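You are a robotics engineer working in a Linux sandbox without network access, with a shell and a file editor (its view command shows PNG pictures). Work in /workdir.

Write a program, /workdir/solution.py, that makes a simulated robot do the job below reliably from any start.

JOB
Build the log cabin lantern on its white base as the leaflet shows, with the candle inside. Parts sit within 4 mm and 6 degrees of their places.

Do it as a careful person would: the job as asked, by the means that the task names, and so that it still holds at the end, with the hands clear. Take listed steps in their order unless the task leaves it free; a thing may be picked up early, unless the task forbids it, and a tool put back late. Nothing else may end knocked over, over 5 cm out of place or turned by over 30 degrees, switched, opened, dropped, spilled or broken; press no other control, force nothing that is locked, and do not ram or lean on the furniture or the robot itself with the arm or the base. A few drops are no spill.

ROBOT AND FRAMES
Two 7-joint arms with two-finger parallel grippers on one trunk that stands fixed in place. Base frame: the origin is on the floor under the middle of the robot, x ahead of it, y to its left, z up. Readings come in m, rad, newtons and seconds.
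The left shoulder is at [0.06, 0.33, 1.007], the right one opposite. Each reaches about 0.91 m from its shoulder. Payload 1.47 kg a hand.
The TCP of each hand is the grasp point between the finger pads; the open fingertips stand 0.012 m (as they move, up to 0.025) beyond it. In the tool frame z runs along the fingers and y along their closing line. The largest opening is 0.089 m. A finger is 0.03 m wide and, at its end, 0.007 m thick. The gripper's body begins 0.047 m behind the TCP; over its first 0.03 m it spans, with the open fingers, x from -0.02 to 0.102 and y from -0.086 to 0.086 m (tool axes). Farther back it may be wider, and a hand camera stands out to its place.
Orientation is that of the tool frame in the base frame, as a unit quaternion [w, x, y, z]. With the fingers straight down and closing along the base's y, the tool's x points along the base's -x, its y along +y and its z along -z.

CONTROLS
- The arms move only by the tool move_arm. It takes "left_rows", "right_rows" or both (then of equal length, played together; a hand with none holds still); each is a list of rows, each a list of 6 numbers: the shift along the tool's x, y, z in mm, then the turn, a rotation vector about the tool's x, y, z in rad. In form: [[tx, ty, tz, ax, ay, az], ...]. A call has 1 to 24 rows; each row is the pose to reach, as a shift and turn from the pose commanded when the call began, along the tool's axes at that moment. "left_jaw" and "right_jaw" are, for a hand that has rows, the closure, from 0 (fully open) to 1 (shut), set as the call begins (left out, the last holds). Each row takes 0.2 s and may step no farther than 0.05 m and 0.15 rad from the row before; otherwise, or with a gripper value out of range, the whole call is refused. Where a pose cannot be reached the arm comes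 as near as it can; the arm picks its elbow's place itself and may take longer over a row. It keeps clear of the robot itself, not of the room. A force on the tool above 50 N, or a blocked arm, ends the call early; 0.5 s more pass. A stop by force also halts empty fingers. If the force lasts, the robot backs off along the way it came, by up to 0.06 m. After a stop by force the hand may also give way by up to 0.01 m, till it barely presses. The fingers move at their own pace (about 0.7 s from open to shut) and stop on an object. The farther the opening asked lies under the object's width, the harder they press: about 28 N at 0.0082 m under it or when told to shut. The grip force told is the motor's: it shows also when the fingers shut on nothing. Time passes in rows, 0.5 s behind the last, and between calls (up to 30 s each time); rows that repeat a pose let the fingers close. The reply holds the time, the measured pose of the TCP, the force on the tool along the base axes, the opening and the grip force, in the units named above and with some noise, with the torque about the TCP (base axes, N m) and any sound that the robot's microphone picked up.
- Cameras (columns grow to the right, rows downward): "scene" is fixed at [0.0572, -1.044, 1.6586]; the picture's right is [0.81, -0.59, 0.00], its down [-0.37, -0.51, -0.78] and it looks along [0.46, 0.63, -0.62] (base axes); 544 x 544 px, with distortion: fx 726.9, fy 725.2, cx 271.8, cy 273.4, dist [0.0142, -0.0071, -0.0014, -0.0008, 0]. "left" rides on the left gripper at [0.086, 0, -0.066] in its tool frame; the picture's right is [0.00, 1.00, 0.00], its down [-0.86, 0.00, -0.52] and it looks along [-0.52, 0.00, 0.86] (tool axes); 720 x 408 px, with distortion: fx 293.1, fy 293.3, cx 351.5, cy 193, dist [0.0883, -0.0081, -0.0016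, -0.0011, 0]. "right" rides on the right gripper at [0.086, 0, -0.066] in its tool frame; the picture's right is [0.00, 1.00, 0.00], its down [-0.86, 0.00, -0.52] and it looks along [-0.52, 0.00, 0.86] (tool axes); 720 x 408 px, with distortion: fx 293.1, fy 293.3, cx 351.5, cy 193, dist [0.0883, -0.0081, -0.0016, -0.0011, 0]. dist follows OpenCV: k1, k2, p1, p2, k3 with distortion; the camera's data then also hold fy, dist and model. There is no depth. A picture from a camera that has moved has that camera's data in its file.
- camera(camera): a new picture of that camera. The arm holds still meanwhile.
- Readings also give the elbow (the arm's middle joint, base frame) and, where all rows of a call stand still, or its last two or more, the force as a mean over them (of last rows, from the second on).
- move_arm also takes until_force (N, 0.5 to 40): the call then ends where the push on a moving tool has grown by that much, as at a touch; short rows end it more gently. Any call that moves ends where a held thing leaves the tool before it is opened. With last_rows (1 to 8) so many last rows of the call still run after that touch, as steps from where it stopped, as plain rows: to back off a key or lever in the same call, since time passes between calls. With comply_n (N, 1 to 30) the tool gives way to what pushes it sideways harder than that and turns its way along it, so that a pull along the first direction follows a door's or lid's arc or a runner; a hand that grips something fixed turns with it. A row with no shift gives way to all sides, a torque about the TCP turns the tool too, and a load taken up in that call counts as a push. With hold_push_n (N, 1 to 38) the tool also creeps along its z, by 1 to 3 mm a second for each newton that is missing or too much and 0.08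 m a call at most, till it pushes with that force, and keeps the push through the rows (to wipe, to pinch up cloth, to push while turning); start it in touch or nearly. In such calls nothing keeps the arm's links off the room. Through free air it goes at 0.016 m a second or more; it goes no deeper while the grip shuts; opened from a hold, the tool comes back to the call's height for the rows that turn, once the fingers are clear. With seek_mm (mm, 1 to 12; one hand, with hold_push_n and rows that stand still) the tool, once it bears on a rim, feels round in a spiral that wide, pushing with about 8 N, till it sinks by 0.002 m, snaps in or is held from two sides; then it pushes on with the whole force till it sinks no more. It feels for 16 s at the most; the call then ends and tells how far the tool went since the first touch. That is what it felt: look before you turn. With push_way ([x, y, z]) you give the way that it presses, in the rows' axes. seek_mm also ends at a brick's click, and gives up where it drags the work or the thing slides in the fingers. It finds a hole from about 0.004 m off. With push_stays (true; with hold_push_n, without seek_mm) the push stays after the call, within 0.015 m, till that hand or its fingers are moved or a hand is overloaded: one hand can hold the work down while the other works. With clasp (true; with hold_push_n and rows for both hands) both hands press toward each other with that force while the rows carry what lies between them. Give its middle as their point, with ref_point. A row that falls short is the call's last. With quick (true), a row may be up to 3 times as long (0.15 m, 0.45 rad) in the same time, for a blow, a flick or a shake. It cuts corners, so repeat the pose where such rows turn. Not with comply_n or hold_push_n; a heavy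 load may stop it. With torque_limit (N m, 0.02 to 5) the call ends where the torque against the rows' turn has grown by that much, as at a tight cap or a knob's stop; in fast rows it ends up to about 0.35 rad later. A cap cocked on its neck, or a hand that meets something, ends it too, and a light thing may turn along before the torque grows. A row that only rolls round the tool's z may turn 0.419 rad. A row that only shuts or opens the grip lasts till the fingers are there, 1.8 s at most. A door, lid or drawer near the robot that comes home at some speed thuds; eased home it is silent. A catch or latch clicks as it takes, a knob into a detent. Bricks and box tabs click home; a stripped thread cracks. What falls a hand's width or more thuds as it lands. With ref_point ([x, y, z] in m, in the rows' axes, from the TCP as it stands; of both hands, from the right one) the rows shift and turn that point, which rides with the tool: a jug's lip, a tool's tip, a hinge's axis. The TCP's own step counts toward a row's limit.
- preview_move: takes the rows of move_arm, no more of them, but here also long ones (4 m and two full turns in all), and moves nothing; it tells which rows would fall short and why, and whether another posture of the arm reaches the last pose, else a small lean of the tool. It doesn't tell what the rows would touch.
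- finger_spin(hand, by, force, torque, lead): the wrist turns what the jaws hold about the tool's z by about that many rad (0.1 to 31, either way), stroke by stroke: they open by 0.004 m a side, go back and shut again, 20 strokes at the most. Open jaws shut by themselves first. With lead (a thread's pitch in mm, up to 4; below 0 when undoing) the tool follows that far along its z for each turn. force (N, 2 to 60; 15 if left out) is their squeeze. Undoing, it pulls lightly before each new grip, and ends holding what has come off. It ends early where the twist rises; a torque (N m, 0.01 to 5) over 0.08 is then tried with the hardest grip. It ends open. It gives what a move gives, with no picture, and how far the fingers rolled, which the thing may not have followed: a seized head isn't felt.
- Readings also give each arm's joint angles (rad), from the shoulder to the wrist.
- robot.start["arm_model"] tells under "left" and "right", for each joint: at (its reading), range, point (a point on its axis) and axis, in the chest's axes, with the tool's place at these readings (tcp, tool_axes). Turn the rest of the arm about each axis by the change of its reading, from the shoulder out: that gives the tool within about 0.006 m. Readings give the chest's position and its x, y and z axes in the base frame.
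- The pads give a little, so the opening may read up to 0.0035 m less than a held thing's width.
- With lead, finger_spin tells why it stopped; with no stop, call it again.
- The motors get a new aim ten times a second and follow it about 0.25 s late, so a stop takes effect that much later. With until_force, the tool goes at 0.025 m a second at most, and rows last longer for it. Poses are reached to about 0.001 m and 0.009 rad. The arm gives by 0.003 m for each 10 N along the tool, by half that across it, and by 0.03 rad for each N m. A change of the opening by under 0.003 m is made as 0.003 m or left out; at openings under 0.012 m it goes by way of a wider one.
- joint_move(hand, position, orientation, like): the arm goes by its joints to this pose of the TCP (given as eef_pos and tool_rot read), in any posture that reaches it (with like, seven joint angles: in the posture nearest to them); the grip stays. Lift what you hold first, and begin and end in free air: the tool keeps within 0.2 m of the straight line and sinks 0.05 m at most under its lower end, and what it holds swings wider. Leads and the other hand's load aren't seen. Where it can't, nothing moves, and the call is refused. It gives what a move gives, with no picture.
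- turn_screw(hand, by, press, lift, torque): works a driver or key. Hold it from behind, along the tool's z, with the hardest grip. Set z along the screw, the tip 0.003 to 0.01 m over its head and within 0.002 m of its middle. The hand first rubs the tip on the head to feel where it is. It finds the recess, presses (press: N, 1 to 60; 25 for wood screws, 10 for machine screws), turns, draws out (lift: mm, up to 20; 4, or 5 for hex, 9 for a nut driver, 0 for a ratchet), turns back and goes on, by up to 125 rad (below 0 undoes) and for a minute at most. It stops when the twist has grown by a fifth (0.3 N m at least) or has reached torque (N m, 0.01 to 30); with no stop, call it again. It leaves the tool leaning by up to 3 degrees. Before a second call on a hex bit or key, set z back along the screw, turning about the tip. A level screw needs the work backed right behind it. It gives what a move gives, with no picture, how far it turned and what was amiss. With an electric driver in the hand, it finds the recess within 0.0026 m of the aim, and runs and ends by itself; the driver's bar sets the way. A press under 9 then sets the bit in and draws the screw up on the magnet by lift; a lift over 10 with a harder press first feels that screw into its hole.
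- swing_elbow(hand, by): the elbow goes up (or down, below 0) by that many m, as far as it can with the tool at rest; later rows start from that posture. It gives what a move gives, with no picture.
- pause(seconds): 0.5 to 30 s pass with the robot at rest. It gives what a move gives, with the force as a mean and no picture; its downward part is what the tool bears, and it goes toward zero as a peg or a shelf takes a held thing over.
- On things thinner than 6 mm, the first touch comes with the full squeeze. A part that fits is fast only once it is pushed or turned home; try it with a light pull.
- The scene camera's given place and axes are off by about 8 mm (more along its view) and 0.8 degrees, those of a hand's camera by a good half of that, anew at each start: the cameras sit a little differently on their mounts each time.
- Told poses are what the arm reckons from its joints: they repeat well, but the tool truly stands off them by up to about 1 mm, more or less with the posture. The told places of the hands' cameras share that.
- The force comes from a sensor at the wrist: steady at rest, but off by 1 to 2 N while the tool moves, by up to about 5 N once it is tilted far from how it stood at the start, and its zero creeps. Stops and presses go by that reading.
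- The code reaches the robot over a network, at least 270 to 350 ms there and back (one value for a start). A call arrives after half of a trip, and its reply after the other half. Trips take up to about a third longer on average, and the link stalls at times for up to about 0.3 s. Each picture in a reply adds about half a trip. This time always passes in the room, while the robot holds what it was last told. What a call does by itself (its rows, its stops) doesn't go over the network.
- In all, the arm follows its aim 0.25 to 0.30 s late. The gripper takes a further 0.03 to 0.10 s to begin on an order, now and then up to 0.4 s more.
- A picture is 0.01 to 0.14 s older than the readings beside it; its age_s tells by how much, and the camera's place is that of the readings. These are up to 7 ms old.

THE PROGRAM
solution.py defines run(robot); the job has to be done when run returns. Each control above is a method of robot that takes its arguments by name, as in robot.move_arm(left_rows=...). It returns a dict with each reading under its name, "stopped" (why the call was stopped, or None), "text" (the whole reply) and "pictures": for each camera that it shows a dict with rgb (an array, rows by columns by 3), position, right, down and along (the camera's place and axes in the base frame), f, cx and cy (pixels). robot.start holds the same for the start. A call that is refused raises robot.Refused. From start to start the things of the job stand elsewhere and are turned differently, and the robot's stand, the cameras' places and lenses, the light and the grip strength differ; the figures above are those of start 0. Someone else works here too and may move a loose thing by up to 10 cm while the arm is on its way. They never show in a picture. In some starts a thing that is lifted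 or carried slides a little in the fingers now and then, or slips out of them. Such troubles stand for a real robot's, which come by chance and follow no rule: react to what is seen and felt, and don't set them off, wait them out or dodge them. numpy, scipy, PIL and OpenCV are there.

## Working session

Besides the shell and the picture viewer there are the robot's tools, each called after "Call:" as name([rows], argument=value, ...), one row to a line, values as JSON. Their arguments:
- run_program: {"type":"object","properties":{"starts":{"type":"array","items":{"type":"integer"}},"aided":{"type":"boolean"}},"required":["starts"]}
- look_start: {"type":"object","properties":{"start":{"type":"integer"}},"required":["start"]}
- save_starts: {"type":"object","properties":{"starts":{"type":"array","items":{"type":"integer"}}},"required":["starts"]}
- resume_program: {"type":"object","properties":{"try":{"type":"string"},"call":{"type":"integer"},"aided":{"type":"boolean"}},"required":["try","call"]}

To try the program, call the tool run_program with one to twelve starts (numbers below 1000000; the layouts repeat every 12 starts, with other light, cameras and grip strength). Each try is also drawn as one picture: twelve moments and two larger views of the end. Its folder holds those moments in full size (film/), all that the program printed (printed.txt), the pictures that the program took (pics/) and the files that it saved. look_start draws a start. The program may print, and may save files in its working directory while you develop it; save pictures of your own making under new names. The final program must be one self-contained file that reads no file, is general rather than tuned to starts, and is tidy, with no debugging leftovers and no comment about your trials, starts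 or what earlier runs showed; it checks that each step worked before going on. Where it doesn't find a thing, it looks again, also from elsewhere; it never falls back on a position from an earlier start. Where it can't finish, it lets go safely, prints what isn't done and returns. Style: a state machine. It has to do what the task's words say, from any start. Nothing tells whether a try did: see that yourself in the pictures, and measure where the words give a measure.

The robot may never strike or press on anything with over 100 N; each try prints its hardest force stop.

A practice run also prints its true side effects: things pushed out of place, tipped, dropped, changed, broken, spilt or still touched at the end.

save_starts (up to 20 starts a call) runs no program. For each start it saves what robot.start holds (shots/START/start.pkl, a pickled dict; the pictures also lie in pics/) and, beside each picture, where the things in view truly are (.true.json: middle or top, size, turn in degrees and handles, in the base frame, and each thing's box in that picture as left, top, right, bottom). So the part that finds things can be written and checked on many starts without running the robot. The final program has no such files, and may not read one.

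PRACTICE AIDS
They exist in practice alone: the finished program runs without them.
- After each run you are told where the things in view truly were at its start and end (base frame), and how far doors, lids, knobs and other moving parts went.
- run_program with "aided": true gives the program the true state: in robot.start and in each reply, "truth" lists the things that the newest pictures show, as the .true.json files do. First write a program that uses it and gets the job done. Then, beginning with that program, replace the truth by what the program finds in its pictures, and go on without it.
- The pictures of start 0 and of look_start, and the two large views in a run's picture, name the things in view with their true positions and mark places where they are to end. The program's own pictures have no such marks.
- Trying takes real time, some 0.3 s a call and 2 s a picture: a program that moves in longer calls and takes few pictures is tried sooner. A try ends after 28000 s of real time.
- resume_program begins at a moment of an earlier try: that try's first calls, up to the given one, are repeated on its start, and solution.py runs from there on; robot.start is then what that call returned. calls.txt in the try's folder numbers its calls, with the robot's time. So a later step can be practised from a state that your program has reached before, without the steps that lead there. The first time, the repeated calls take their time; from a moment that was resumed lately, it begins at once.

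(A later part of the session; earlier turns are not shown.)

```bash
cd /workdir && python3 w/sum.py 019 | sed 's/Not in place.*//' | cut -c1-150
```

```text
== 019_start1  774 301  e, ridge, chimney | 
   43 21 plan board [ 752.3 -322.9 739.9] STAGE [ 780. -340. 740.] right z [ 0. 3. -9.] [ 2. 3. -9.] w 14.0 at [ 0.7 0. 42.8] cost 1.2 cpu 0.2
     79 29 join r 0 [ 780.4 -340.3 823.5] F [-0.1 -0.1 -0.4] w0.0 stopped (right hand): the held thing left the tool; the commanded pose is now the me
     79 29 DROPPED
     92 36 gather upright [('board', ([ 779.4, -337.3, 751.3]), ([ 0., -0., 1.]), 'e0.79 c0.79')]
   92 36 plan board [ 779.4 -337.2 739.8] STAGE [ 780. -340. 740.] right z [ 2. 3. -9.] [ 2. 3. -9.] w 14.0 at [ 0.7 0. 42.8] cost 1.1 cpu 0.2
     117 45 CHAOS board [ 755.7 -322.1 881.1] -101.70704583098907
     119 46 DROPPED
     138 55 gather upright [('board', ([ 791.6, -363.5, 751.3]), ([ 0., -0., 1.]), 'e0.75 c0.73')]
   138 55 plan ridge [ 886.2 -343.4 740.3] STAGE [ 760. -600. 740.] right z [ 6. -0. -8.] [ 2. -6. -8.] w 8 at [-1.4 5.2 55.6] cost 3.1 cpu 0.
     165 66 CHAOS ridge [ 727.2 -612.1 899.5] 86.10886030386095
     167 67 move r 6 [ 690.5 -618.8 933.1] F [-0.1 0.8 -0.2] w38.1 heard: thud
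     167 67 DROPPED
     259 108 gather fallen [('ridge', ([ 588.9, -670.7, 749.1]), ([-0., 1., 0.]), 'e0.74 c0.88')]
   259 108 plan ridge [ 607.2 -663.7 748.8] HAND [ 570. -211.3 853.9] right z [ -0. -0. -10.] [ 5. 7. -5.] w 25.3 at [-35. 17.6 12.6] cost 6.4
     297 118 HAND_OVER
     332 136 see ridge e0.42 c0.57 s0.68 moved [ 0.5 -0. -0.6 0.1 0.4 -0.1] 
   340 140 plan gable [ 802.8 -509.6 739.9] STAGE [ 780. -580. 740.] right z [ 5. -2. -9.] [ 5. 0. -9.] w 22.2 at [-7.7 -0. 56.9] cost 0.6 cpu
     365 149 CHAOS gable [ 759.1 -593.3 844.5] 83.25588329750316
     367 150 DROPPED
     373 155 gather piled [('gable', ([ 809.3, -507.2, 751.3]), ([-0., -1., 0.]), 'e0.76 c0.73')]
   373 155 plan gable [ 793.9 -536.5 751. ] HAND [ 570. -219. 842.8] right z [ 6. -3. -7.] [ 3. 8. -6.] w 66.3 at [ -2.7 -14.9 33.1] cost 9.9 
     402 165 HAND_OVER
   441 184 plan short log [ 593.6 -401.3 740.1] STAGE [ 680. -600. 740.] right z [ 2. -0. -10.] [ 2. 1. -10.] w 22.8 at [-3.1 -0. 28.5] cost 0
     462 194 REFUSED joint_move it found no way there; nothing moved
     473 196 CHAOS short log [ 663.1 -604.9 892.8] -82.36763808974538
     475 197 DROPPED
     484 202 gather upright [('short log', ([ 758.8, -606.1, 750.7]), ([-0., 0., 1.]), 'e0.55 c0.86')]
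   484 202 plan chimney [803.9 398. 740.1] STAGE [780. 420. 740.] left z [ 3. -0. -9.] [ 3. 0. -9.] w 28.6 at [-6.3 -0. 51.1] cost 0.9 cpu 0.1
     506 211 CHAOS chimney [750.6 433.7 853.4] -74.92823907422128
     508 212 DROPPED
     517 218 gather piled [('chimney', ([722.2, 439. , 753. ]), ([-0., 1., -0.]), 'e0.53 c0.74')]
   517 218 plan chimney [738.8 446.4 753.4] STAGE [619.3 542. 751.9] left z [ 1. -2. -10.] [ -1. -2. -10.] w 28.6 at [-4.5 16.8 33. ] cost 4.5
     555 222 see chimney e0.76 c0.57 s1.00 moved [ 0.2 -0.4 1.3 -5.6 -1. -1.1] 
   587 239 plan gable [641.9 384.4 740. ] STAGE [640. 400. 740.] left z [ 0. -0. -10.] [ 0. 0. -10.] w 22.2 at [ 0. 0. 52.8] cost 0.8 cpu 0.2
     608 249 CHAOS gable [638.3 381.3 906. ] 72.13091845598167
     610 250 move l 6 [632.8 333.4 920.9] F [0.1 0.1 0.2] w51.9 heard: thud, thud, thud
     610 250 DROPPED
     624 258 lose ridge [643.5 481.7 740.3]
     624 258 lose chimney [640.9 540.1 740. ]
   worst seat 0.0 inspected 0.0
== 019_start10  .drop.tool[:3, 2]), 'w', p.width, 'at', p.hold[:3, 3], 'cost %.1f cpu %.1f' % (p.cost, _tm.process_time() - t0)) |                    
   42 20 plan gable [598.1 403.2 740.2] STAGE [620. 420. 740.] left z [ 0. 0. -10.] [ 0. 0. -10.] w 22.2 at [ 0. 0. 52.8] cost 0.2 cpu 0.2
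     83 30 CHAOS gable [605. 433.8 876.9] -89.64770321391056
     86 31 move l 6 [568.1 466.4 877.3] F [-0.3 1. 0.2] w52.0 heard: thud
     86 31 DROPPED
     140 55 gather piled [('gable', ([695.1, 367.5, 764.7]), ([-0.2, 1. , 0. ]), 'e0.78 c0.66')]
   140 55 plan gable [669.8 388.9 764.6] HAND [ 630. -168.8 858.7] left z [ -1. -1. -10.] [ 5. -3. -8.] w 66.3 at [ 0. 9.8 33.1] cost 6.8 cpu 
     174 64 HAND_OVER
     215 85 Traceback (most recent call last):
   worst seat 0.0 inspected 0.0
== 019_start11  777 334  
   37 18 plan ridge [ 854.4 -336.2 739.7] STAGE [ 780. -600. 740.] right z [ 4. 3. -9.] [ 2. -4. -9.] w 8 at [ 1.3 -2.2 55.9] cost 3.2 cpu 0.2
     87 30 CHAOS ridge [ 749.7 -621.2 838.1] -94.96115194236093
     90 31 DROPPED
     97 36 gather upright [('ridge', ([ 778.3, -602.7, 759.5]), ([-0., -0., 1.]), 'e0.76 c0.84')]
   97 36 plan board [ 756.4 -335.9 739.1] STAGE [ 780. -340. 740.] right z [ 0. 3. -9.] [ 2. 3. -9.] w 14.0 at [ 0.7 0. 42.8] cost 1.0 cpu 0.2
     120 45 CHAOS board [ 756.5 -319.5 885.2] -100.22868562359145
     122 46 DROPPED
     139 55 gather upright [('board', ([ 778.9, -360. , 751.1]), ([ 0., -0., 1.]), 'e0.75 c0.78')]
   139 55 plan gable [630. 400.2 739.9] STAGE [620. 440. 740.] left z [ 0. 0. -10.] [ 0. 0. -10.] w 22.2 at [ 0. 0. 52.8] cost 0.2 cpu 0.2
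     163 65 CHAOS gable [619.9 458.2 885.7] -70.95972376659084
     165 66 DROPPED
     177 73 gather fallen [('gable', ([629.1, 407.4, 751.2]), ([0., 1., 0.]), 'e0.76 c0.65')]
   177 73 plan gable [627.5 440.5 750.8] HAND [ 630. -168.8 858.7] left z [ 0. -0. -10.] [ 5. -3. -8.] w 66.3 at [ 0. 9.8 33.1] cost 7.8 cpu 6
     205 82 HAND_OVER
   248 103 plan tree [ 548.1 -497.1 739.8] STAGE [ 540. -500. 740.] right z [ -0. -2. -10.] [ 0. -2. -10.] w 34 at [ 0.8 2.9 57.7] cost 0.6 cp
     258 108 lose tree [ 548.1 -497.1 739.8]
     258 108 see tree e0.00 c-0.87 s1.00 moved [0. 0. 0. 0. 0. 0.] LOST tree
     270 115 gather upright [('tree', ([ 621.5, -462.9, 780.9]), ([0., 0., 1.]), 'e0.75 c0.72')]
   270 115 plan tree [ 625.2 -532. 739.8] STAGE [ 540. -500. 740.] right z [ 0. 2. -10.] [ 0. 2. -10.] w 34 at [-0.8 -2.9 57.7] cost 0.9 cpu 0
     290 124 REFUSED joint_move it found no way there; nothing moved
     299 126 CHAOS tree [ 534.3 -484.6 877.9] 73.29343368709091
     301 127 move r 6 [ 516.9 -437.5 883.7] F [ 0.3 -0.6 -0.1] w64.1 heard: thud
     301 127 DROPPED
     316 135 gather upright [('tree', ([ 638.7, -468.2, 780.9]), ([0., 0., 1.]), 'e0.65 c0.59')]
   316 135 plan chimney [835.1 384.1 740. ] STAGE [780. 420. 740.] left z [ 3. -0. -9.] [ 3. 0. -9.] w 28.6 at [-6.3 -0. 51.1] cost 0.3 cpu 0.
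     335 143 REFUSED joint_move it found no way there; nothing moved
     346 145 CHAOS chimney [752. 436.1 826.6] 72.15197653527554
     348 146 DROPPED
     395 168 lose tree [ 623.2 -464.4 740. ]
     395 168 gather fallen [('tree', ([ 547.3, -459.3, 757.9]), ([-0.1, -1. , -0.2]), 'e0.70 c0.76')]
     441 186 gather fallen [('chimney', ([874.7, 396.7, 752.7]), ([ 0.3, -0.9, 0.1]), 'e0.78 c0.78')]
   441 186 plan tree [ 559.1 -498.3 765.8] STAGE [ 540. -500. 740.] right z [ 3. -4. -9.] [ 7. 7. -3.] w 34 at [ -5.2 -19.4 44.6] cost 5.2 cpu
     462 194 lose tree [ 559. -498.4 765.3]
     474 202 gather piled [('tree', ([ 547.7, -459.3, 756.4]), ([-0.1, -1. , -0.2]), 'e0.68 c0.74')]
   474 202 plan chimney [892.2 393.1 751.2] STAGE [780. 500. 740.] left z [ 4. -0. -9.] [ 2. 8. -5.] w 28.6 at [ 5.6 -20.9 36.4] cost 5.5 cpu 
     493 209 lose chimney [892.2 392.8 751.6]
     510 217 gather piled [('chimney', ([875.1, 396.6, 752.8]), ([ 0.3, -1. , 0.1]), 'e0.63 c0.74')]
   510 217 plan tree [ 559.9 -497.6 764.7] STAGE [ 540. -500. 740.] right z [ 3. -4. -9.] [ 7. 7. -3.] w 34 at [ -5.2 -19.4 44.6] cost 8.2 cpu
     529 225 lose tree [ 559.9 -498. 764.7]
     540 232 gather piled [('tree', ([ 547.9, -459.2, 756.3]), ([-0.1, -1. , -0.2]), 'e0.69 c0.74')]
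   540 232 plan chimney [892.5 393. 751.5] STAGE [720. 460. 740.] left z [ 8. -0. -5.] [ 0. 5. -9.] w 28.6 at [ -0. -18.2 42.6] cost 6.8 cpu 0
     559 239 REFUSED joint_move it found no way there; nothing moved
   576 248 plan tree [ 560.3 -497.4 764.6] STAGE [ 540. -500. 740.] right z [ 4. -7. -5.] [ 5. 5. -7.] w 34 at [ -5.3 -19.9 46.8] cost 10.9 cp
     597 257 REFUSED joint_move it found no way there; nothing moved
     605 260 see tree e0.68 c0.54 s0.98 moved [ 0.2 3.3 -2.8 6.8 -0.6 0.2] 
   618 266 plan gable [ 621.5 -599.4 739.8] STAGE [ 640. -600. 740.] right z [ 0. -0. -10.] [ 0. 0. -10.] w 22.2 at [ 0. 0. 52.8] cost 0.9 cpu
     642 277 CHAOS gable [ 626.6 -586.3 854.7] -70.81980611198907
     644 278 DROPPED
     656 285 gather fallen [('gable', ([ 609.4, -556.1, 750.8]), ([ 0., -1., -0.]), 'e0.76 c0.70')]
   656 285 plan gable [ 632.2 -580.1 751. ] HAND [ 570. -219. 842.8] right z [-4. -3. -9.] [-5. 7. -5.] w 66.3 at [ 1.6 -14.8 33.1] cost 8.1 c
     690 295 HAND_OVER
   730 313 plan short log [ 580.2 -397.2 739.7] STAGE [ 600. -600. 740.] right z [ 2. 0. -10.] [ 2. 0. -10.] w 22.8 at [-3.1 -0. 28.5] cost 1.
     758 326 CHAOS short log [ 598.7 -582.9 885. ] -70.69990895787237
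     760 327 DROPPED
     772 333 gather upright [('short log', ([ 594.7, -640.4, 750.7]), ([0., 0., 1.]), 'e0.89 c0.91')]
   worst seat 0.0 inspected 0.0
== 019_start9  438 182  Stopped: no plan | 
   39 19 plan gable [596.6 417.8 739.8] STAGE [620. 460. 740.] left z [ 0. 0. -10.] [ 0. 0. -10.] w 22.2 at [ 0. 0. 52.8] cost 0.2 cpu 0.2
     80 28 REFUSED joint_move it found no way there; nothing moved
     89 30 CHAOS gable [607.3 474.9 845.6] 93.16784715344778
     91 31 DROPPED
     105 39 gather fallen [('gable', ([663. , 417.6, 751. ]), ([0., 1., 0.]), 'e0.75 c0.66')]
   105 39 plan gable [641.1 442.5 750.8] HAND [ 570. -168.8 858.7] left z [ 0. -0. -10.] [ 5. -3. -8.] w 66.3 at [ 0. 9.8 33.1] cost 6.2 cpu 7
     135 49 HAND_OVER
   177 69 plan ridge [ 860.3 -293. 739.5] STAGE [ 760. -540. 740.] right z [ 5. -1. -9.] [ 4. 4. -9.] w 8 at [-0.7 -2.4 55.9] cost 4.1 cpu 0.1
     205 81 CHAOS ridge [ 753.1 -504.9 855.7] -92.07331539208471
     207 82 DROPPED
     219 88 gather fallen [('ridge', ([ 789.8, -530.8, 748. ]), ([ 0. , -1. , 0.1]), 'e0.54 c0.86')]
   219 88 plan gable [ 787.1 -499.3 739.9] HAND [570. -19. 842.8] right z [ 8. -4. -5.] [ 7. -6. -2.] w 22.2 at [-5.8 -0. 53.4] cost 7.9 cpu 7
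     237 92 see gable e0.92 c0.80 s0.66 moved [-1. 4.5 0.2 0.1 0. 3. ] 
   296 122 plan short log [ 611. -407.4 739.7] STAGE [ 600. -420. 740.] right z [ 2. 0. -10.] [ 2. 0. -10.] w 22.8 at [-3.1 -0. 28.5] cost 1.0
     303 126 lose tree [ 523.7 -512.5 739.8]
     303 126 see short log e0.87 c0.85 s1.00 moved [ 0.1 0.1 -0. -0. -0.1 0.1] LOST tree
     315 133 gather fallen [('tree', ([ 570.6, -497.9, 757.1]), ([-0.4, 0.9, -0.2]), 'e0.62 c0.79')]
   315 133 plan tree [ 606.9 -480.9 765.5] STAGE [ 560. -500. 740.] right z [ 5. 1. -9.] [10. -0. -3.] w 34 at [-10. 17.4 44.6] cost 9.6 cpu 0
     336 141 lose tree [ 606.9 -480.2 765.4]
     336 141 route None gaps 27.9 40.0 cpu 1.4 [ 0.1 0.3 -0.4 2.3 1.2 0.4 1.4] [-2.4 1. 1.8 2.6 -1.1 0.4 0.2]
     336 141 route None gaps 27.9 40.0 cpu 1.5 [ 0.1 0.3 -0.4 2.3 1.2 0.4 1.4] [-2.4 1. 1.8 2.6 -1.1 0.4 0.2]
     351 147 gather piled [('tree', ([ 570.8, -498.1, 756.6]), ([-0.4, 0.9, -0.2]), 'e0.59 c0.76')]
   351 147 plan tree [ 606.9 -480.9 765.5] STAGE [ 560. -500. 740.] right z [ 9. 1. -5.] [ 7. 2. -7.] w 34 at [-14.5 14.5 46.8] cost 11.9 cpu 
     375 155 REFUSED joint_move it found no way there; nothing moved
   worst seat 0.0 inspected 0.0
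```

```bash
cd /workdir; ls; wc -l src/*; cat mk.sh; ls runs 2>/dev/null | tail -30
```

```text
dev
mk.sh
pics
runs
shots
solution.py
src
start0
w
   220 src/a_geometry.py
   137 src/b_parts.py
   157 src/c_holds.py
   123 src/d_chain.py
   243 src/e_picture.py
   327 src/f_search.py
    83 src/g_arm.py
   322 src/h_plan.py
   625 src/i_job.py
  2237 total
#!/bin/bash
cd /workdir; if [ "$1" = final ]; then cat src/*.py > solution.py; else cat src/*.py dev/hooks.py $1 > solution.py; fi; python3 -c "import ast;ast.parse(open('solution.py').read())"
010_start14
010_start15
010_start16
010_start17
010_start18
010_start19
010_start20
010_start21
010_start22
010_start23
011_start0
012_start0
013_start1
013_start2
013_start3
013_start4
014_start1
015_start1
016_start3
017_start5
017_start6
017_start7
017_start8
018_start10
018_start11
018_start9
019_start1
019_start10
019_start11
019_start9
```

```bash
cd /workdir; cat src/a_geometry.py src/b_parts.py src/c_holds.py
```

```text
import itertools
from collections import Counter
from dataclasses import dataclass
from functools import cached_property, lru_cache

import cv2
import numpy as np
from scipy import ndimage
from scipy.spatial import ConvexHull
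from scipy.spatial.transform import Rotation

# --------------------------------------------------------------------------------------
# Poses (4 x 4 matrices; all lengths in this program are in mm)
# --------------------------------------------------------------------------------------

EX, EY, EZ = np.eye(3)


def unit(v):
    return v / np.maximum(np.linalg.norm(v, axis=-1, keepdims=True), 1e-12)


def pose(position=(0, 0, 0), rotation=None):
    result = np.eye(4)
    result[:3, 3] = position
    if rotation is not None:
        result[:3, :3] = rotation
    return result


def turn(axis, degrees):
    return pose(rotation=cv2.Rodrigues(np.radians(degrees) * np.asarray(axis, float))[0])


def inverse(t):
    return pose(-t[:3, :3].T @ t[:3, 3], t[:3, :3].T)


def apply(t, points):
    return points @ t[:3, :3].T + t[:3, 3]


def to_twist(t):
    """A pose as its shift (mm) and its rotation vector (rad)."""
    return np.r_[t[:3, 3], Rotation.from_matrix(t[:3, :3]).as_rotvec()]


def from_twist(twist):
    return pose(twist[:3], cv2.Rodrigues(np.array(twist[3:], float))[0])


def from_twists(twists):
    result = np.tile(np.eye(4), (len(twists), 1, 1))
    result[:, :3, :3], result[:, :3, 3] = Rotation.from_rotvec(twists[:, 3:]).as_matrix(), twists[:, :3]
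    return result


def spread(shift, degrees):
    """Sizes of a twist's six parts, from mm and degrees (one number or three of each)."""
    return np.r_[np.broadcast_to(shift, 3), np.radians(np.broadcast_to(degrees, 3))]


def between(a, b, share):
    return a @ from_twist(share * to_twist(inverse(a) @ b))


def apart(a, b):
    """Distance (mm) and angle (degrees) between two poses."""
    cosine = (np.sum(a[:3, :3] * b[:3, :3]) - 1) / 2
    return np.linalg.norm(a[:3, 3] - b[:3, 3]), np.degrees(np.arccos(np.clip(cosine, -1, 1)))


def shifted(t, by):
    return pose(by) @ t


def heading(t):
    return np.degrees(np.arctan2(t[1, 0], t[0, 0]))


# --------------------------------------------------------------------------------------
# Shapes: unions of convex solids, with the edges that a camera can see on them
# --------------------------------------------------------------------------------------

MAT, WHITE, PALE, DARK, RED, GREEN, CREAM, GREY, BLACK = range(9)


class Solid:
    """The convex hull of some points, in one colour."""

    def __init__(self, points, colour):
        points = np.asarray(points, float)
        hull = ConvexHull(points)
        _, first, face = np.unique(np.round(hull.equations, 4) + 0.0, axis=0,
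                                   return_index=True, return_inverse=True)
        face = face.ravel()
        self.colour = colour
        self.corners = points[hull.vertices]
        self.normals, self.offsets = hull.equations[first, :3], hull.equations[first, 3]
        self.middle = (self.corners.min(0) + self.corners.max(0)) / 2
        self.radius = np.linalg.norm(self.corners - self.middle, axis=1).max()
        self._points, self._hull, self._face = points, hull, face

    def edges(self):
        """Each edge's two ends and the normals of the two faces that meet there."""
        hull, face = self._hull, self._face
        return [(*self._points[np.delete(hull.simplices[i], k)], *self.normals[face[[i, j]]])
                for i, beside in enumerate(hull.neighbors) for k, j in enumerate(beside)
                if j > i and face[i] != face[j]]

    def scatter(self, area, chance):
        """Points all over the surface, one for each such area, beside their normals."""
        a, b, c = self._points[self._hull.simplices].transpose(1, 0, 2)
        sizes = np.linalg.norm(np.cross(b - a, c - a), axis=1) / 2
        i = np.searchsorted(np.cumsum(sizes), np.arange(area / 2, sizes.sum(), area))
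        u, v = np.sort(chance.random((2, len(i), 1)), axis=0)
        return np.c_[u * a[i] + (v - u) * b[i] + (1 - v) * c[i], self.normals[self._face[i]]]

    def distance(self, points):
        """Signed distance of points from the solid (a little short beside its edges)."""
        return (points @ self.normals.T + self.offsets).max(-1)

    def entry(self, eye, rays, skin=0.0):
        """Where each ray from the eye enters the solid, in ray lengths (inf where it misses)."""
        rate = rays @ self.normals.T
        rate[np.abs(rate) < 1e-9] = 1e-9
        cut = -(self.normals @ eye + self.offsets - skin) / rate
        near = np.where(rate < 0, cut, -np.inf).max(1)
        far = np.where(rate > 0, cut, np.inf).min(1)
        return np.where((near < far) & (far > 0), near, np.inf)


class Shape:
    """Solids, and marks (closed lines on a face, each with that face's normal).
    Of a rounded shape only the contour shows.

    Its edge points and skin points are shuffled, so the first few of them are a fair sample.
    """

    SPACING = 2.0
    SHARP = np.cos(np.radians(35))

    def __init__(self, solids, marks=(), rounded=False):
        self.solids = solids
        self.corners = np.vstack([s.corners for s in solids])
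        self.middle = (self.corners.min(0) + self.corners.max(0)) / 2
        self.radius = np.linalg.norm(self.corners - self.middle, axis=1).max()
        rows = [self._true_edges(solid) for solid in solids]
        for line, normal in marks:
            samples = self._sample([(a, b, normal, normal) for a, b in zip(line, np.roll(line, 1, 0))])
            rows.append(np.c_[samples, np.ones(len(samples)), np.full(len(samples), BLACK)])
        chance = np.random.default_rng(0)
        rows = chance.permutation(np.vstack(rows))
        self.points, self.tangents, self.left, self.right = np.split(rows[:, :12], 4, axis=1)
        self.sharp, self.edge_colours = (rows[:, 12] > 0) & (not rounded), rows[:, 13].astype(int)
        rows = []
        for solid in solids:
            skin = solid.scatter(max(3, self.radius / 10), chance)
            bare = self.distance(skin[:, :3] + 0.3 * skin[:, 3:]) > 0.1
            rows.append(np.c_[skin, np.full(len(skin), solid.colour)][bare])
        rows = chance.permutation(np.vstack(rows))
        self.skin, self.facing, self.colours = rows[:, :3], rows[:, 3:6], rows[:, 6].astype(int)
        self.colour = np.bincount(self.colours).argmax()
        self.cloud = np.vstack([self.corners, self.points[self.sharp][::2], self.skin[::2]])

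    def _sample(self, edges):
        rows = []
        for a, b, left, right in edges:
            count = max(1, round(np.linalg.norm(b - a) / self.SPACING))
            points = a + np.outer((np.arange(count) + 0.5) / count, b - a)
            rows.append(np.c_[points, np.tile(np.r_[unit(b - a), left, right], (count, 1))])
        return np.vstack(rows)

    def _true_edges(self, solid):
        """The solid's edges, less those that a neighbour buries or continues flush."""
        rows = self._sample(solid.edges())
        points, left, right = rows[:, :3], rows[:, 6:9], rows[:, 9:12]
        sharp = np.sum(left * right, 1) < self.SHARP
        others = [s for s in self.solids if s is not solid]
        kin = [s for s in others if s.colour == solid.colour]

        def filled(way, among):
            probes = points + 0.25 * unit(way)
            return np.any([s.distance(probes) < 0 for s in among] + [np.zeros(len(points), bool)], axis=0)

        outside = filled(left + right, others)
        flush = (filled(left - 0.4 * right, kin) | filled(right - 0.4 * left, kin)) & ~outside
        buried = filled(left - right, others) & filled(right - left, others) & outside
        keep = np.where(sharp, ~flush & ~buried, ~outside)
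        return np.c_[rows, sharp, np.full(len(rows), solid.colour)][keep]

    def distance(self, points):
        return np.min([s.distance(points) for s in self.solids], axis=0)


def box(x, y, z):
    return np.array(list(itertools.product(x, y, z)), float)


def rounded_box(x, y, z, radius):
    angles = np.radians([0, 30, 60, 90])
    ball = radius * np.array([(np.cos(a) * np.cos(b), np.sin(a) * np.cos(b), np.sin(b))
                              for a in angles for b in angles[:3]] + [(0, 0, 1)])
    signs = box(*[(-1, 1)] * 3)
    return np.vstack([corner + sign * (ball - radius) for corner, sign in zip(box(x, y, z), signs)])


def circle(radius, z, at=(0, 0), sides=32):
    a = np.arange(sides) * 2 * np.pi / sides
    return np.c_[at[0] + radius * np.cos(a), at[1] + radius * np.sin(a), np.full(sides, z)]


def turned(profile, at=(0, 0), sides=32):
    """Points of a round body from its (radius, z) profile."""
    return np.vstack([circle(radius, z, at, sides) for radius, z in profile])


def prism(profile, half):
    """Points of a slab with this (x, z) profile."""
    return np.array([(x, y, z) for x, z in profile for y in (-half, half)], float)


# --------------------------------------------------------------------------------------
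# The kit. A part's frame lies at the middle of its underside, x along its length, z up
# --------------------------------------------------------------------------------------

COURSE = 10.8
LOG_RADIUS = 11.4
CABIN = pose((-25, 0, 16))


def log_solids(length, notches, colour, place, low=-COURSE, high=COURSE):
    cuts = [-length / 2, *(n + side * 12.15 for n in (-notches, notches) for side in (-1, 1)), length / 2]
    solids = []
    for i, ends in enumerate(zip(cuts, cuts[1:])):
        bottom, top = (max(low, -COURSE / 2), COURSE / 2) if i % 2 else (low, high)
        angles = np.linspace(*np.arcsin(np.array([bottom, top]) / LOG_RADIUS), int((top - bottom) / 1.6) + 2)
        points = [(x, side * LOG_RADIUS * np.cos(a), LOG_RADIUS * np.sin(a))
                  for x in ends for side in (-1, 1) for a in angles]
        solids.append(Solid(apply(place, np.array(points)), colour))
    return solids


def peg(at, z):
    return Solid(turned([(4, z), (4, z + 12), (2.5, z + 14)], at, 16), PALE)


def base_shape():
    solids = [Solid(rounded_box((-145, 145), (-84.8, 84.8), (0, 16), 3), WHITE),
              Solid(apply(CABIN, turned([(23.1, 0), (23.1, 4.8)])), WHITE)]
    for side in (-1, 1):
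        solids += log_solids(150, 50, DARK, CABIN @ pose((70 * side, 0, 0)) @ turn(EZ, 90), 0, 10.5)
        solids.append(peg((115, 48 * side), 16))
    return Shape(solids, [(apply(CABIN, circle(20.6, 4.8)), EZ)])


def gable_shape():
    profiles = [[(-37.75, 0), (37.75, 0), (-37.75, 5.4), (37.75, 5.4)],
                [(-9.6, 5.4), (9.6, 5.4), (-9.6, 54.6), (9.6, 54.6)]]
    for half in ([(62.25, 0), (86, 0), (62.25, 5.4), (86, 5.4)],
                 [(9.6, 5.4), (80, 5.4), (80, 20.5), (9.6, 66.3)],
                 [(80, 5.4), (86, 5.4), (86, 24.8), (83.3, 26.4), (80, 20.5)]):
        profiles += [half, [(-x, z) for x, z in half]]
    window = np.array([(-13.1, 0, 17.3), (13.1, 0, 17.3), (13.1, 0, 43.5), (-13.1, 0, 43.5)])
    return Shape([Solid(prism(profile, 11.1), RED) for profile in profiles],
                 [(window + 11.1 * side * EY, side * EY) for side in (-1, 1)])


def ridge_shape():
    blocks = [box((-97.8, 97.8), (-9, 9), (3.2, 25.3))]
    blocks += [box(x, (-9, 9), (0, 3.2)) for x in ((-97.8, -82.5), (-57.5, 57.5), (82.5, 97.8))]
    return Shape([Solid(block, DARK) for block in blocks] + [peg((0, 0), 25.3)])


def board_shape():
    cleat = prism([(46, 0), (56.5, 0), (57.5, 7.1), (46, 7.1)], 22)
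    return Shape([Solid(box((-99.9, 99.9), (-40.2, 40.2), (7.1, 12.7)), GREEN),
                  Solid(rounded_box((-69.8, 69.8), (-7, 7), (10.7, 23), 1.5), WHITE),
                  Solid(cleat, PALE), Solid(cleat * [-1, 1, 1], PALE)])


def tree_shape():
    tiers = ([(21, 16), (21, 25), (14, 32)], [(14, 32), (17, 36), (17, 45), (11, 53)],
             [(11, 53), (13, 56), (13, 63), (1.2, 82)])
    trunk = Solid(turned([(13, 0), (13, 16)]), DARK)
    return Shape([trunk] + [Solid(turned(tier), GREEN) for tier in tiers], rounded=True)


def leaflet_shape():
    sheet = apply(turn(EY, 30), box((0, 3), (-210, 210), (0, 297)))
    return Shape([Solid(sheet, CREAM), Solid(box((5, 150), (-210, 210), (0, 3)), CREAM)])


@lru_cache(maxsize=None)
def shape_of(kind):
    axis = pose((0, 0, COURSE))
    return {
        "base": base_shape, "gable": gable_shape, "ridge": ridge_shape, "board": board_shape,
        "tree": tree_shape, "leaflet": leaflet_shape,
        "dark log": lambda: Shape(log_solids(189.8, 70, DARK, axis)),
        "pale log": lambda: Shape(log_solids(189.8, 70, PALE, axis)),
        "short log": lambda: Shape(log_solids(149.8, 50, PALE, axis)),
        "candle": lambda: Shape([Solid(turned([(19, 0), (19, 18)]), CREAM),
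                                 Solid(turned([(2, 18), (4.5, 24), (1, 36)], sides=12), PALE)]),
        "chimney": lambda: Shape([Solid(turned([(12, 0), (12, 30)]), GREY),
                                  Solid(turned([(14.3, 30), (14.3, 36)]), GREY),
                                  Solid(turned([(7, 35), (7, 36.3)]), BLACK)]),
    }[kind]()


@lru_cache(maxsize=None)
def rests_of(kind):
    """The ways in which a part can lie on a level top, as poses over that top."""
    shape = shape_of(kind)
    hull, centre = Solid(shape.corners, MAT), shape.skin.mean(0)
    heights = -(hull.normals @ centre + hull.offsets)
    steady = hull.distance(centre + heights[:, None] * hull.normals) < 0.05
    return np.array([pose(height * EZ, Rotation.align_vectors([-EZ], [normal])[0].as_matrix()) @ pose(-centre)
                     for normal, height in zip(hull.normals[steady], heights[steady])])


class Guess:
    """A pose that pictures can improve, kept relative to whatever carries it.

    With `nominal`, each fit draws it toward that value instead of toward its last one.
    """

    def __init__(self, local=np.eye(4), carrier=None, nominal=None):
        self.local, self.carrier, self.nominal = local, carrier, nominal

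    @property
    def pose(self):
        return self.local if self.carrier is None else self.carrier.pose @ self.local

    @property
    def lineage(self):
        return [self] + (self.carrier.lineage if self.carrier else [])

    def put(self, place):
        self.local = place if self.carrier is None else inverse(self.carrier.pose) @ place

    def ride(self, carrier):
        place, self.carrier, self.nominal = self.pose, carrier, None
        self.put(place)

    def anchor(self):
        self.nominal = self.local


class Thing(Guess):
    def __init__(self, kind, place, shape=None):
        super().__init__(place)
        self.kind, self.shape = kind, shape or shape_of(kind)

    @property
    def middle(self):
        return apply(self.pose, self.shape.middle)


# --------------------------------------------------------------------------------------
# The leaflet's steps, and the ways to hold each part
# --------------------------------------------------------------------------------------


@dataclass(eq=False)
class Seat:
    """A part's place on the base. `on` are the seats that bear it, `part` is what sits there."""

    kind: str
    local: np.ndarray
    on: list
    part: Thing = None


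def leaflet_steps():
    def walls(kind, course, on):
        across = turn(EZ, 90) @ pose(70 * EY) if course % 2 else pose(50 * EY)
        return [Seat(kind, CABIN @ turn(EZ, yaw) @ pose(course * COURSE * EZ) @ across, on) for yaw in (0, 180)]

    steps, below = [[Seat("candle", CABIN, [])]], []
    for number, name in enumerate(["dark log", "short log", "pale log", "short log", "pale log", "gable"]):
        below = walls(name, number, below)
        steps.append(below)
    ridge = [Seat("ridge", CABIN @ pose(105.4 * EZ), below)]
    slope = pose((0, -80, 74.5)) @ turn(EX, 33.05) @ pose((0, 41.6, -7.1))
    boards = [Seat("board", CABIN @ turn(EZ, yaw) @ slope, below) for yaw in (0, 180)]
    trees = [Seat("tree", CABIN @ pose((140, y, 0)), []) for y in (-48, 48)]
    return steps + [ridge, boards, trees + [Seat("chimney", CABIN @ pose(130.7 * EZ), ridge)]]


ROUND = ("candle", "tree", "chimney")
WAISTS = {"candle": (12, 38, 5.5), "tree": (40.5, 34, 9), "chimney": (33, 28.6, 10)}  # height, width, depth


@lru_cache(maxsize=None)
def symmetries_of(kind):
    """The turns that leave a part looking the same."""
    turns = [turn(EZ, yaw) for yaw in range(0, 360, 15 if kind in ROUND else 180)]
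    if kind.endswith("log"):
        turns += [t @ pose(2 * COURSE * EZ) @ turn(EX, 180) for t in turns]
    return np.array(turns)


def nearest_twin(kind, place, to):
    """Of the poses that look like this one, the one that is turned least from another."""
    twins = place @ symmetries_of(kind)
    twin = twins[np.sum(twins[:, :3, :3] * to[:3, :3], axis=(1, 2)).argmax()]
    return twin @ turn(EZ, heading(inverse(twin) @ to)) if kind in ROUND else twin


@lru_cache(maxsize=None)
def pad_point(lean, depth, width):
    """Where a contact lies on the pad (tool frame) when the leaning pad reaches that deep past it."""
    tip = fingertip(width)
    points = box(np.linspace(-15, 15, 61), [0], np.linspace(tip - 28, tip, 57))
    way = turn(EY, -lean)[:3, 2]
    short = (points @ way).max() - depth - points @ way
    point = points[np.abs(short) < np.abs(short).min() + 0.5].mean(0)
    return point + way * ((points @ way).max() - depth - point @ way)


def pinch(centre, closing, inward, width, depth, leans, cost=0.0, exact=True):
    """Holds round one pair of contacts: (tool in the part's frame, width, cost, fit for a seat)."""
    frame = pose(centre, np.c_[np.cross(closing, inward), closing, inward])
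    return [(frame @ turn(EZ, flip) @ turn(EY, lean) @ pose(-pad_point(lean, depth, width)),
             width, cost + 0.5 * (lean / 45) ** 2, exact) for flip in (0, 180) for lean in leans]


def log_holds(kind, rolled):
    """Holds of a log that lies rolled by so many degrees."""
    holds, leans, half = [], range(-60, 61, 10), 75 if kind == "short log" else 95
    for roll in range(-30, 31, 5):
        _, closing, up = turn(EX, roll - rolled)[:3, :3].T
        slant = np.radians(abs(roll))
        depth = (COURSE - 1.5 - (LOG_RADIUS + 10) * np.sin(slant)) / np.cos(slant)
        width = 2 * (COURSE if abs(closing[2]) > 0.96 else LOG_RADIUS)
        for x in range(55 - half, half - 54, 20):
            holds += pinch((x, 0, COURSE), closing, -up, width, round(depth, 1), leans,
                           (roll / 11) ** 2 + 0.3 * (x / 30) ** 2)
    if rolled % 180 == 0:
        up = turn(EX, rolled)[:3, 2]
        for x in (6.4 - half, half - 6.4):
            holds += pinch((x, 0, COURSE) + 8.5 * up, EX, -up, 12.7, 2.2, leans, 3.0, False)
    return holds


def round_holds(height, width, depth, leans, cost=0.0, exact=True, tilt=0):
    """Holds across an upright round body, from a side that is tilted so many degrees from its top."""
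    frames = [turn(EZ, yaw) @ turn(EY, tilt) for yaw in range(0, 360 if tilt % 180 else 180, 15)]
    return [hold for frame in frames
            for hold in pinch(height * EZ, frame[:3, 1], -frame[:3, 2], width, depth, leans, cost, exact)]


def upright_holds(kind):
    leans, all_round = range(-60, 61, 10), range(-180, 180, 15)
    if kind == "gable":
        return [hold for x in (-45, -30, 0, 30, 45)
                for hold in pinch((x, 0, 42 - abs(x) / 3), EY, -EZ, 22.2, 14, all_round, (x / 35) ** 2)]
    if kind == "ridge":
        return [hold for x in (-35, -18, 0, 18, 35)
                for hold in pinch((x, 0, 15), EY, -EZ, 18, 10, leans, 0.3 * (x / 30) ** 2)
                ] + round_holds(32, 8, 5.2, leans, 1.0, False)
    if kind == "board":
        return [hold for x in (-30, 0, 30)
                for hold in pinch((x, 0, 18), EY, -EZ, 14, 3.8, leans, 0.5 * (x / 30) ** 2)
                ] + [hold for side in (-1, 1) for y in (-15, 0, 15)
                     for hold in pinch((92 * side, y, 9.9), EZ, -side * EX, 5.6, 7, leans, 2 + abs(y) / 30)]
    return round_holds(*WAISTS[kind], range(-120, 121, 10))


def fallen_holds(kind):
    """Further holds, for a part that lies on its side or on its head."""
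    leans, holds = range(-60, 61, 15), []
    if kind in ROUND:
        height, width, _ = WAISTS[kind]
        return (round_holds(height, width, 7, leans, 0.5, tilt=90) + round_holds(height, width, 2, leans, 3, tilt=90)
                + round_holds(7, {"candle": 38, "tree": 26, "chimney": 24}[kind], 6, leans, 1.0, tilt=180))
    for side in (-1, 1):
        if kind == "gable":
            holds += pinch((0, 0, 33.1), EZ, side * EY, 66.3, 9, leans, 1.0, False)
        elif kind == "ridge":
            holds += [hold for x in (-35, 35) for hold in pinch((x, 0, 12.6), EZ, side * EY, 25.3, 7, leans, 1.0, False)]
            holds += pinch((35 * side, 0, 12), EY, EZ, 18, 8, leans, 1.0, False)
        else:
            holds += pinch((51.5 * side, 0, 3), EY, EZ, 44, 3, leans, 1.5, False)
            holds += pinch((15 * side, 0, 9.9), EY, EZ, 80.4, 6, leans, 1.5, False)
            holds += pinch((0, 32 * side, 9.9), EZ, -side * EY, 5.6, 7, leans, 2.5, False)
    return holds


@lru_cache(maxsize=None)
def holds_of(kind, tipped=0):
    if kind.endswith("log"):
        holds = log_holds(kind, tipped)
    else:
        holds = upright_holds(kind) + (fallen_holds(kind) if tipped else [])
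    return Holds(*map(np.array, zip(*holds)))


@dataclass
class Holds:
    tools: np.ndarray
    widths: np.ndarray
    costs: np.ndarray
    exact: np.ndarray

    def only(self, chosen):
        return Holds(self.tools[chosen], self.widths[chosen], self.costs[chosen], self.exact[chosen])


def holds_at(kind, place):
    if kind.endswith("log"):
        return holds_of(kind, 5 * round(np.degrees(np.arctan2(place[2, 1], place[2, 2])) / 5))
    return holds_of(kind, int(place[2, 2] < 0.8))
```

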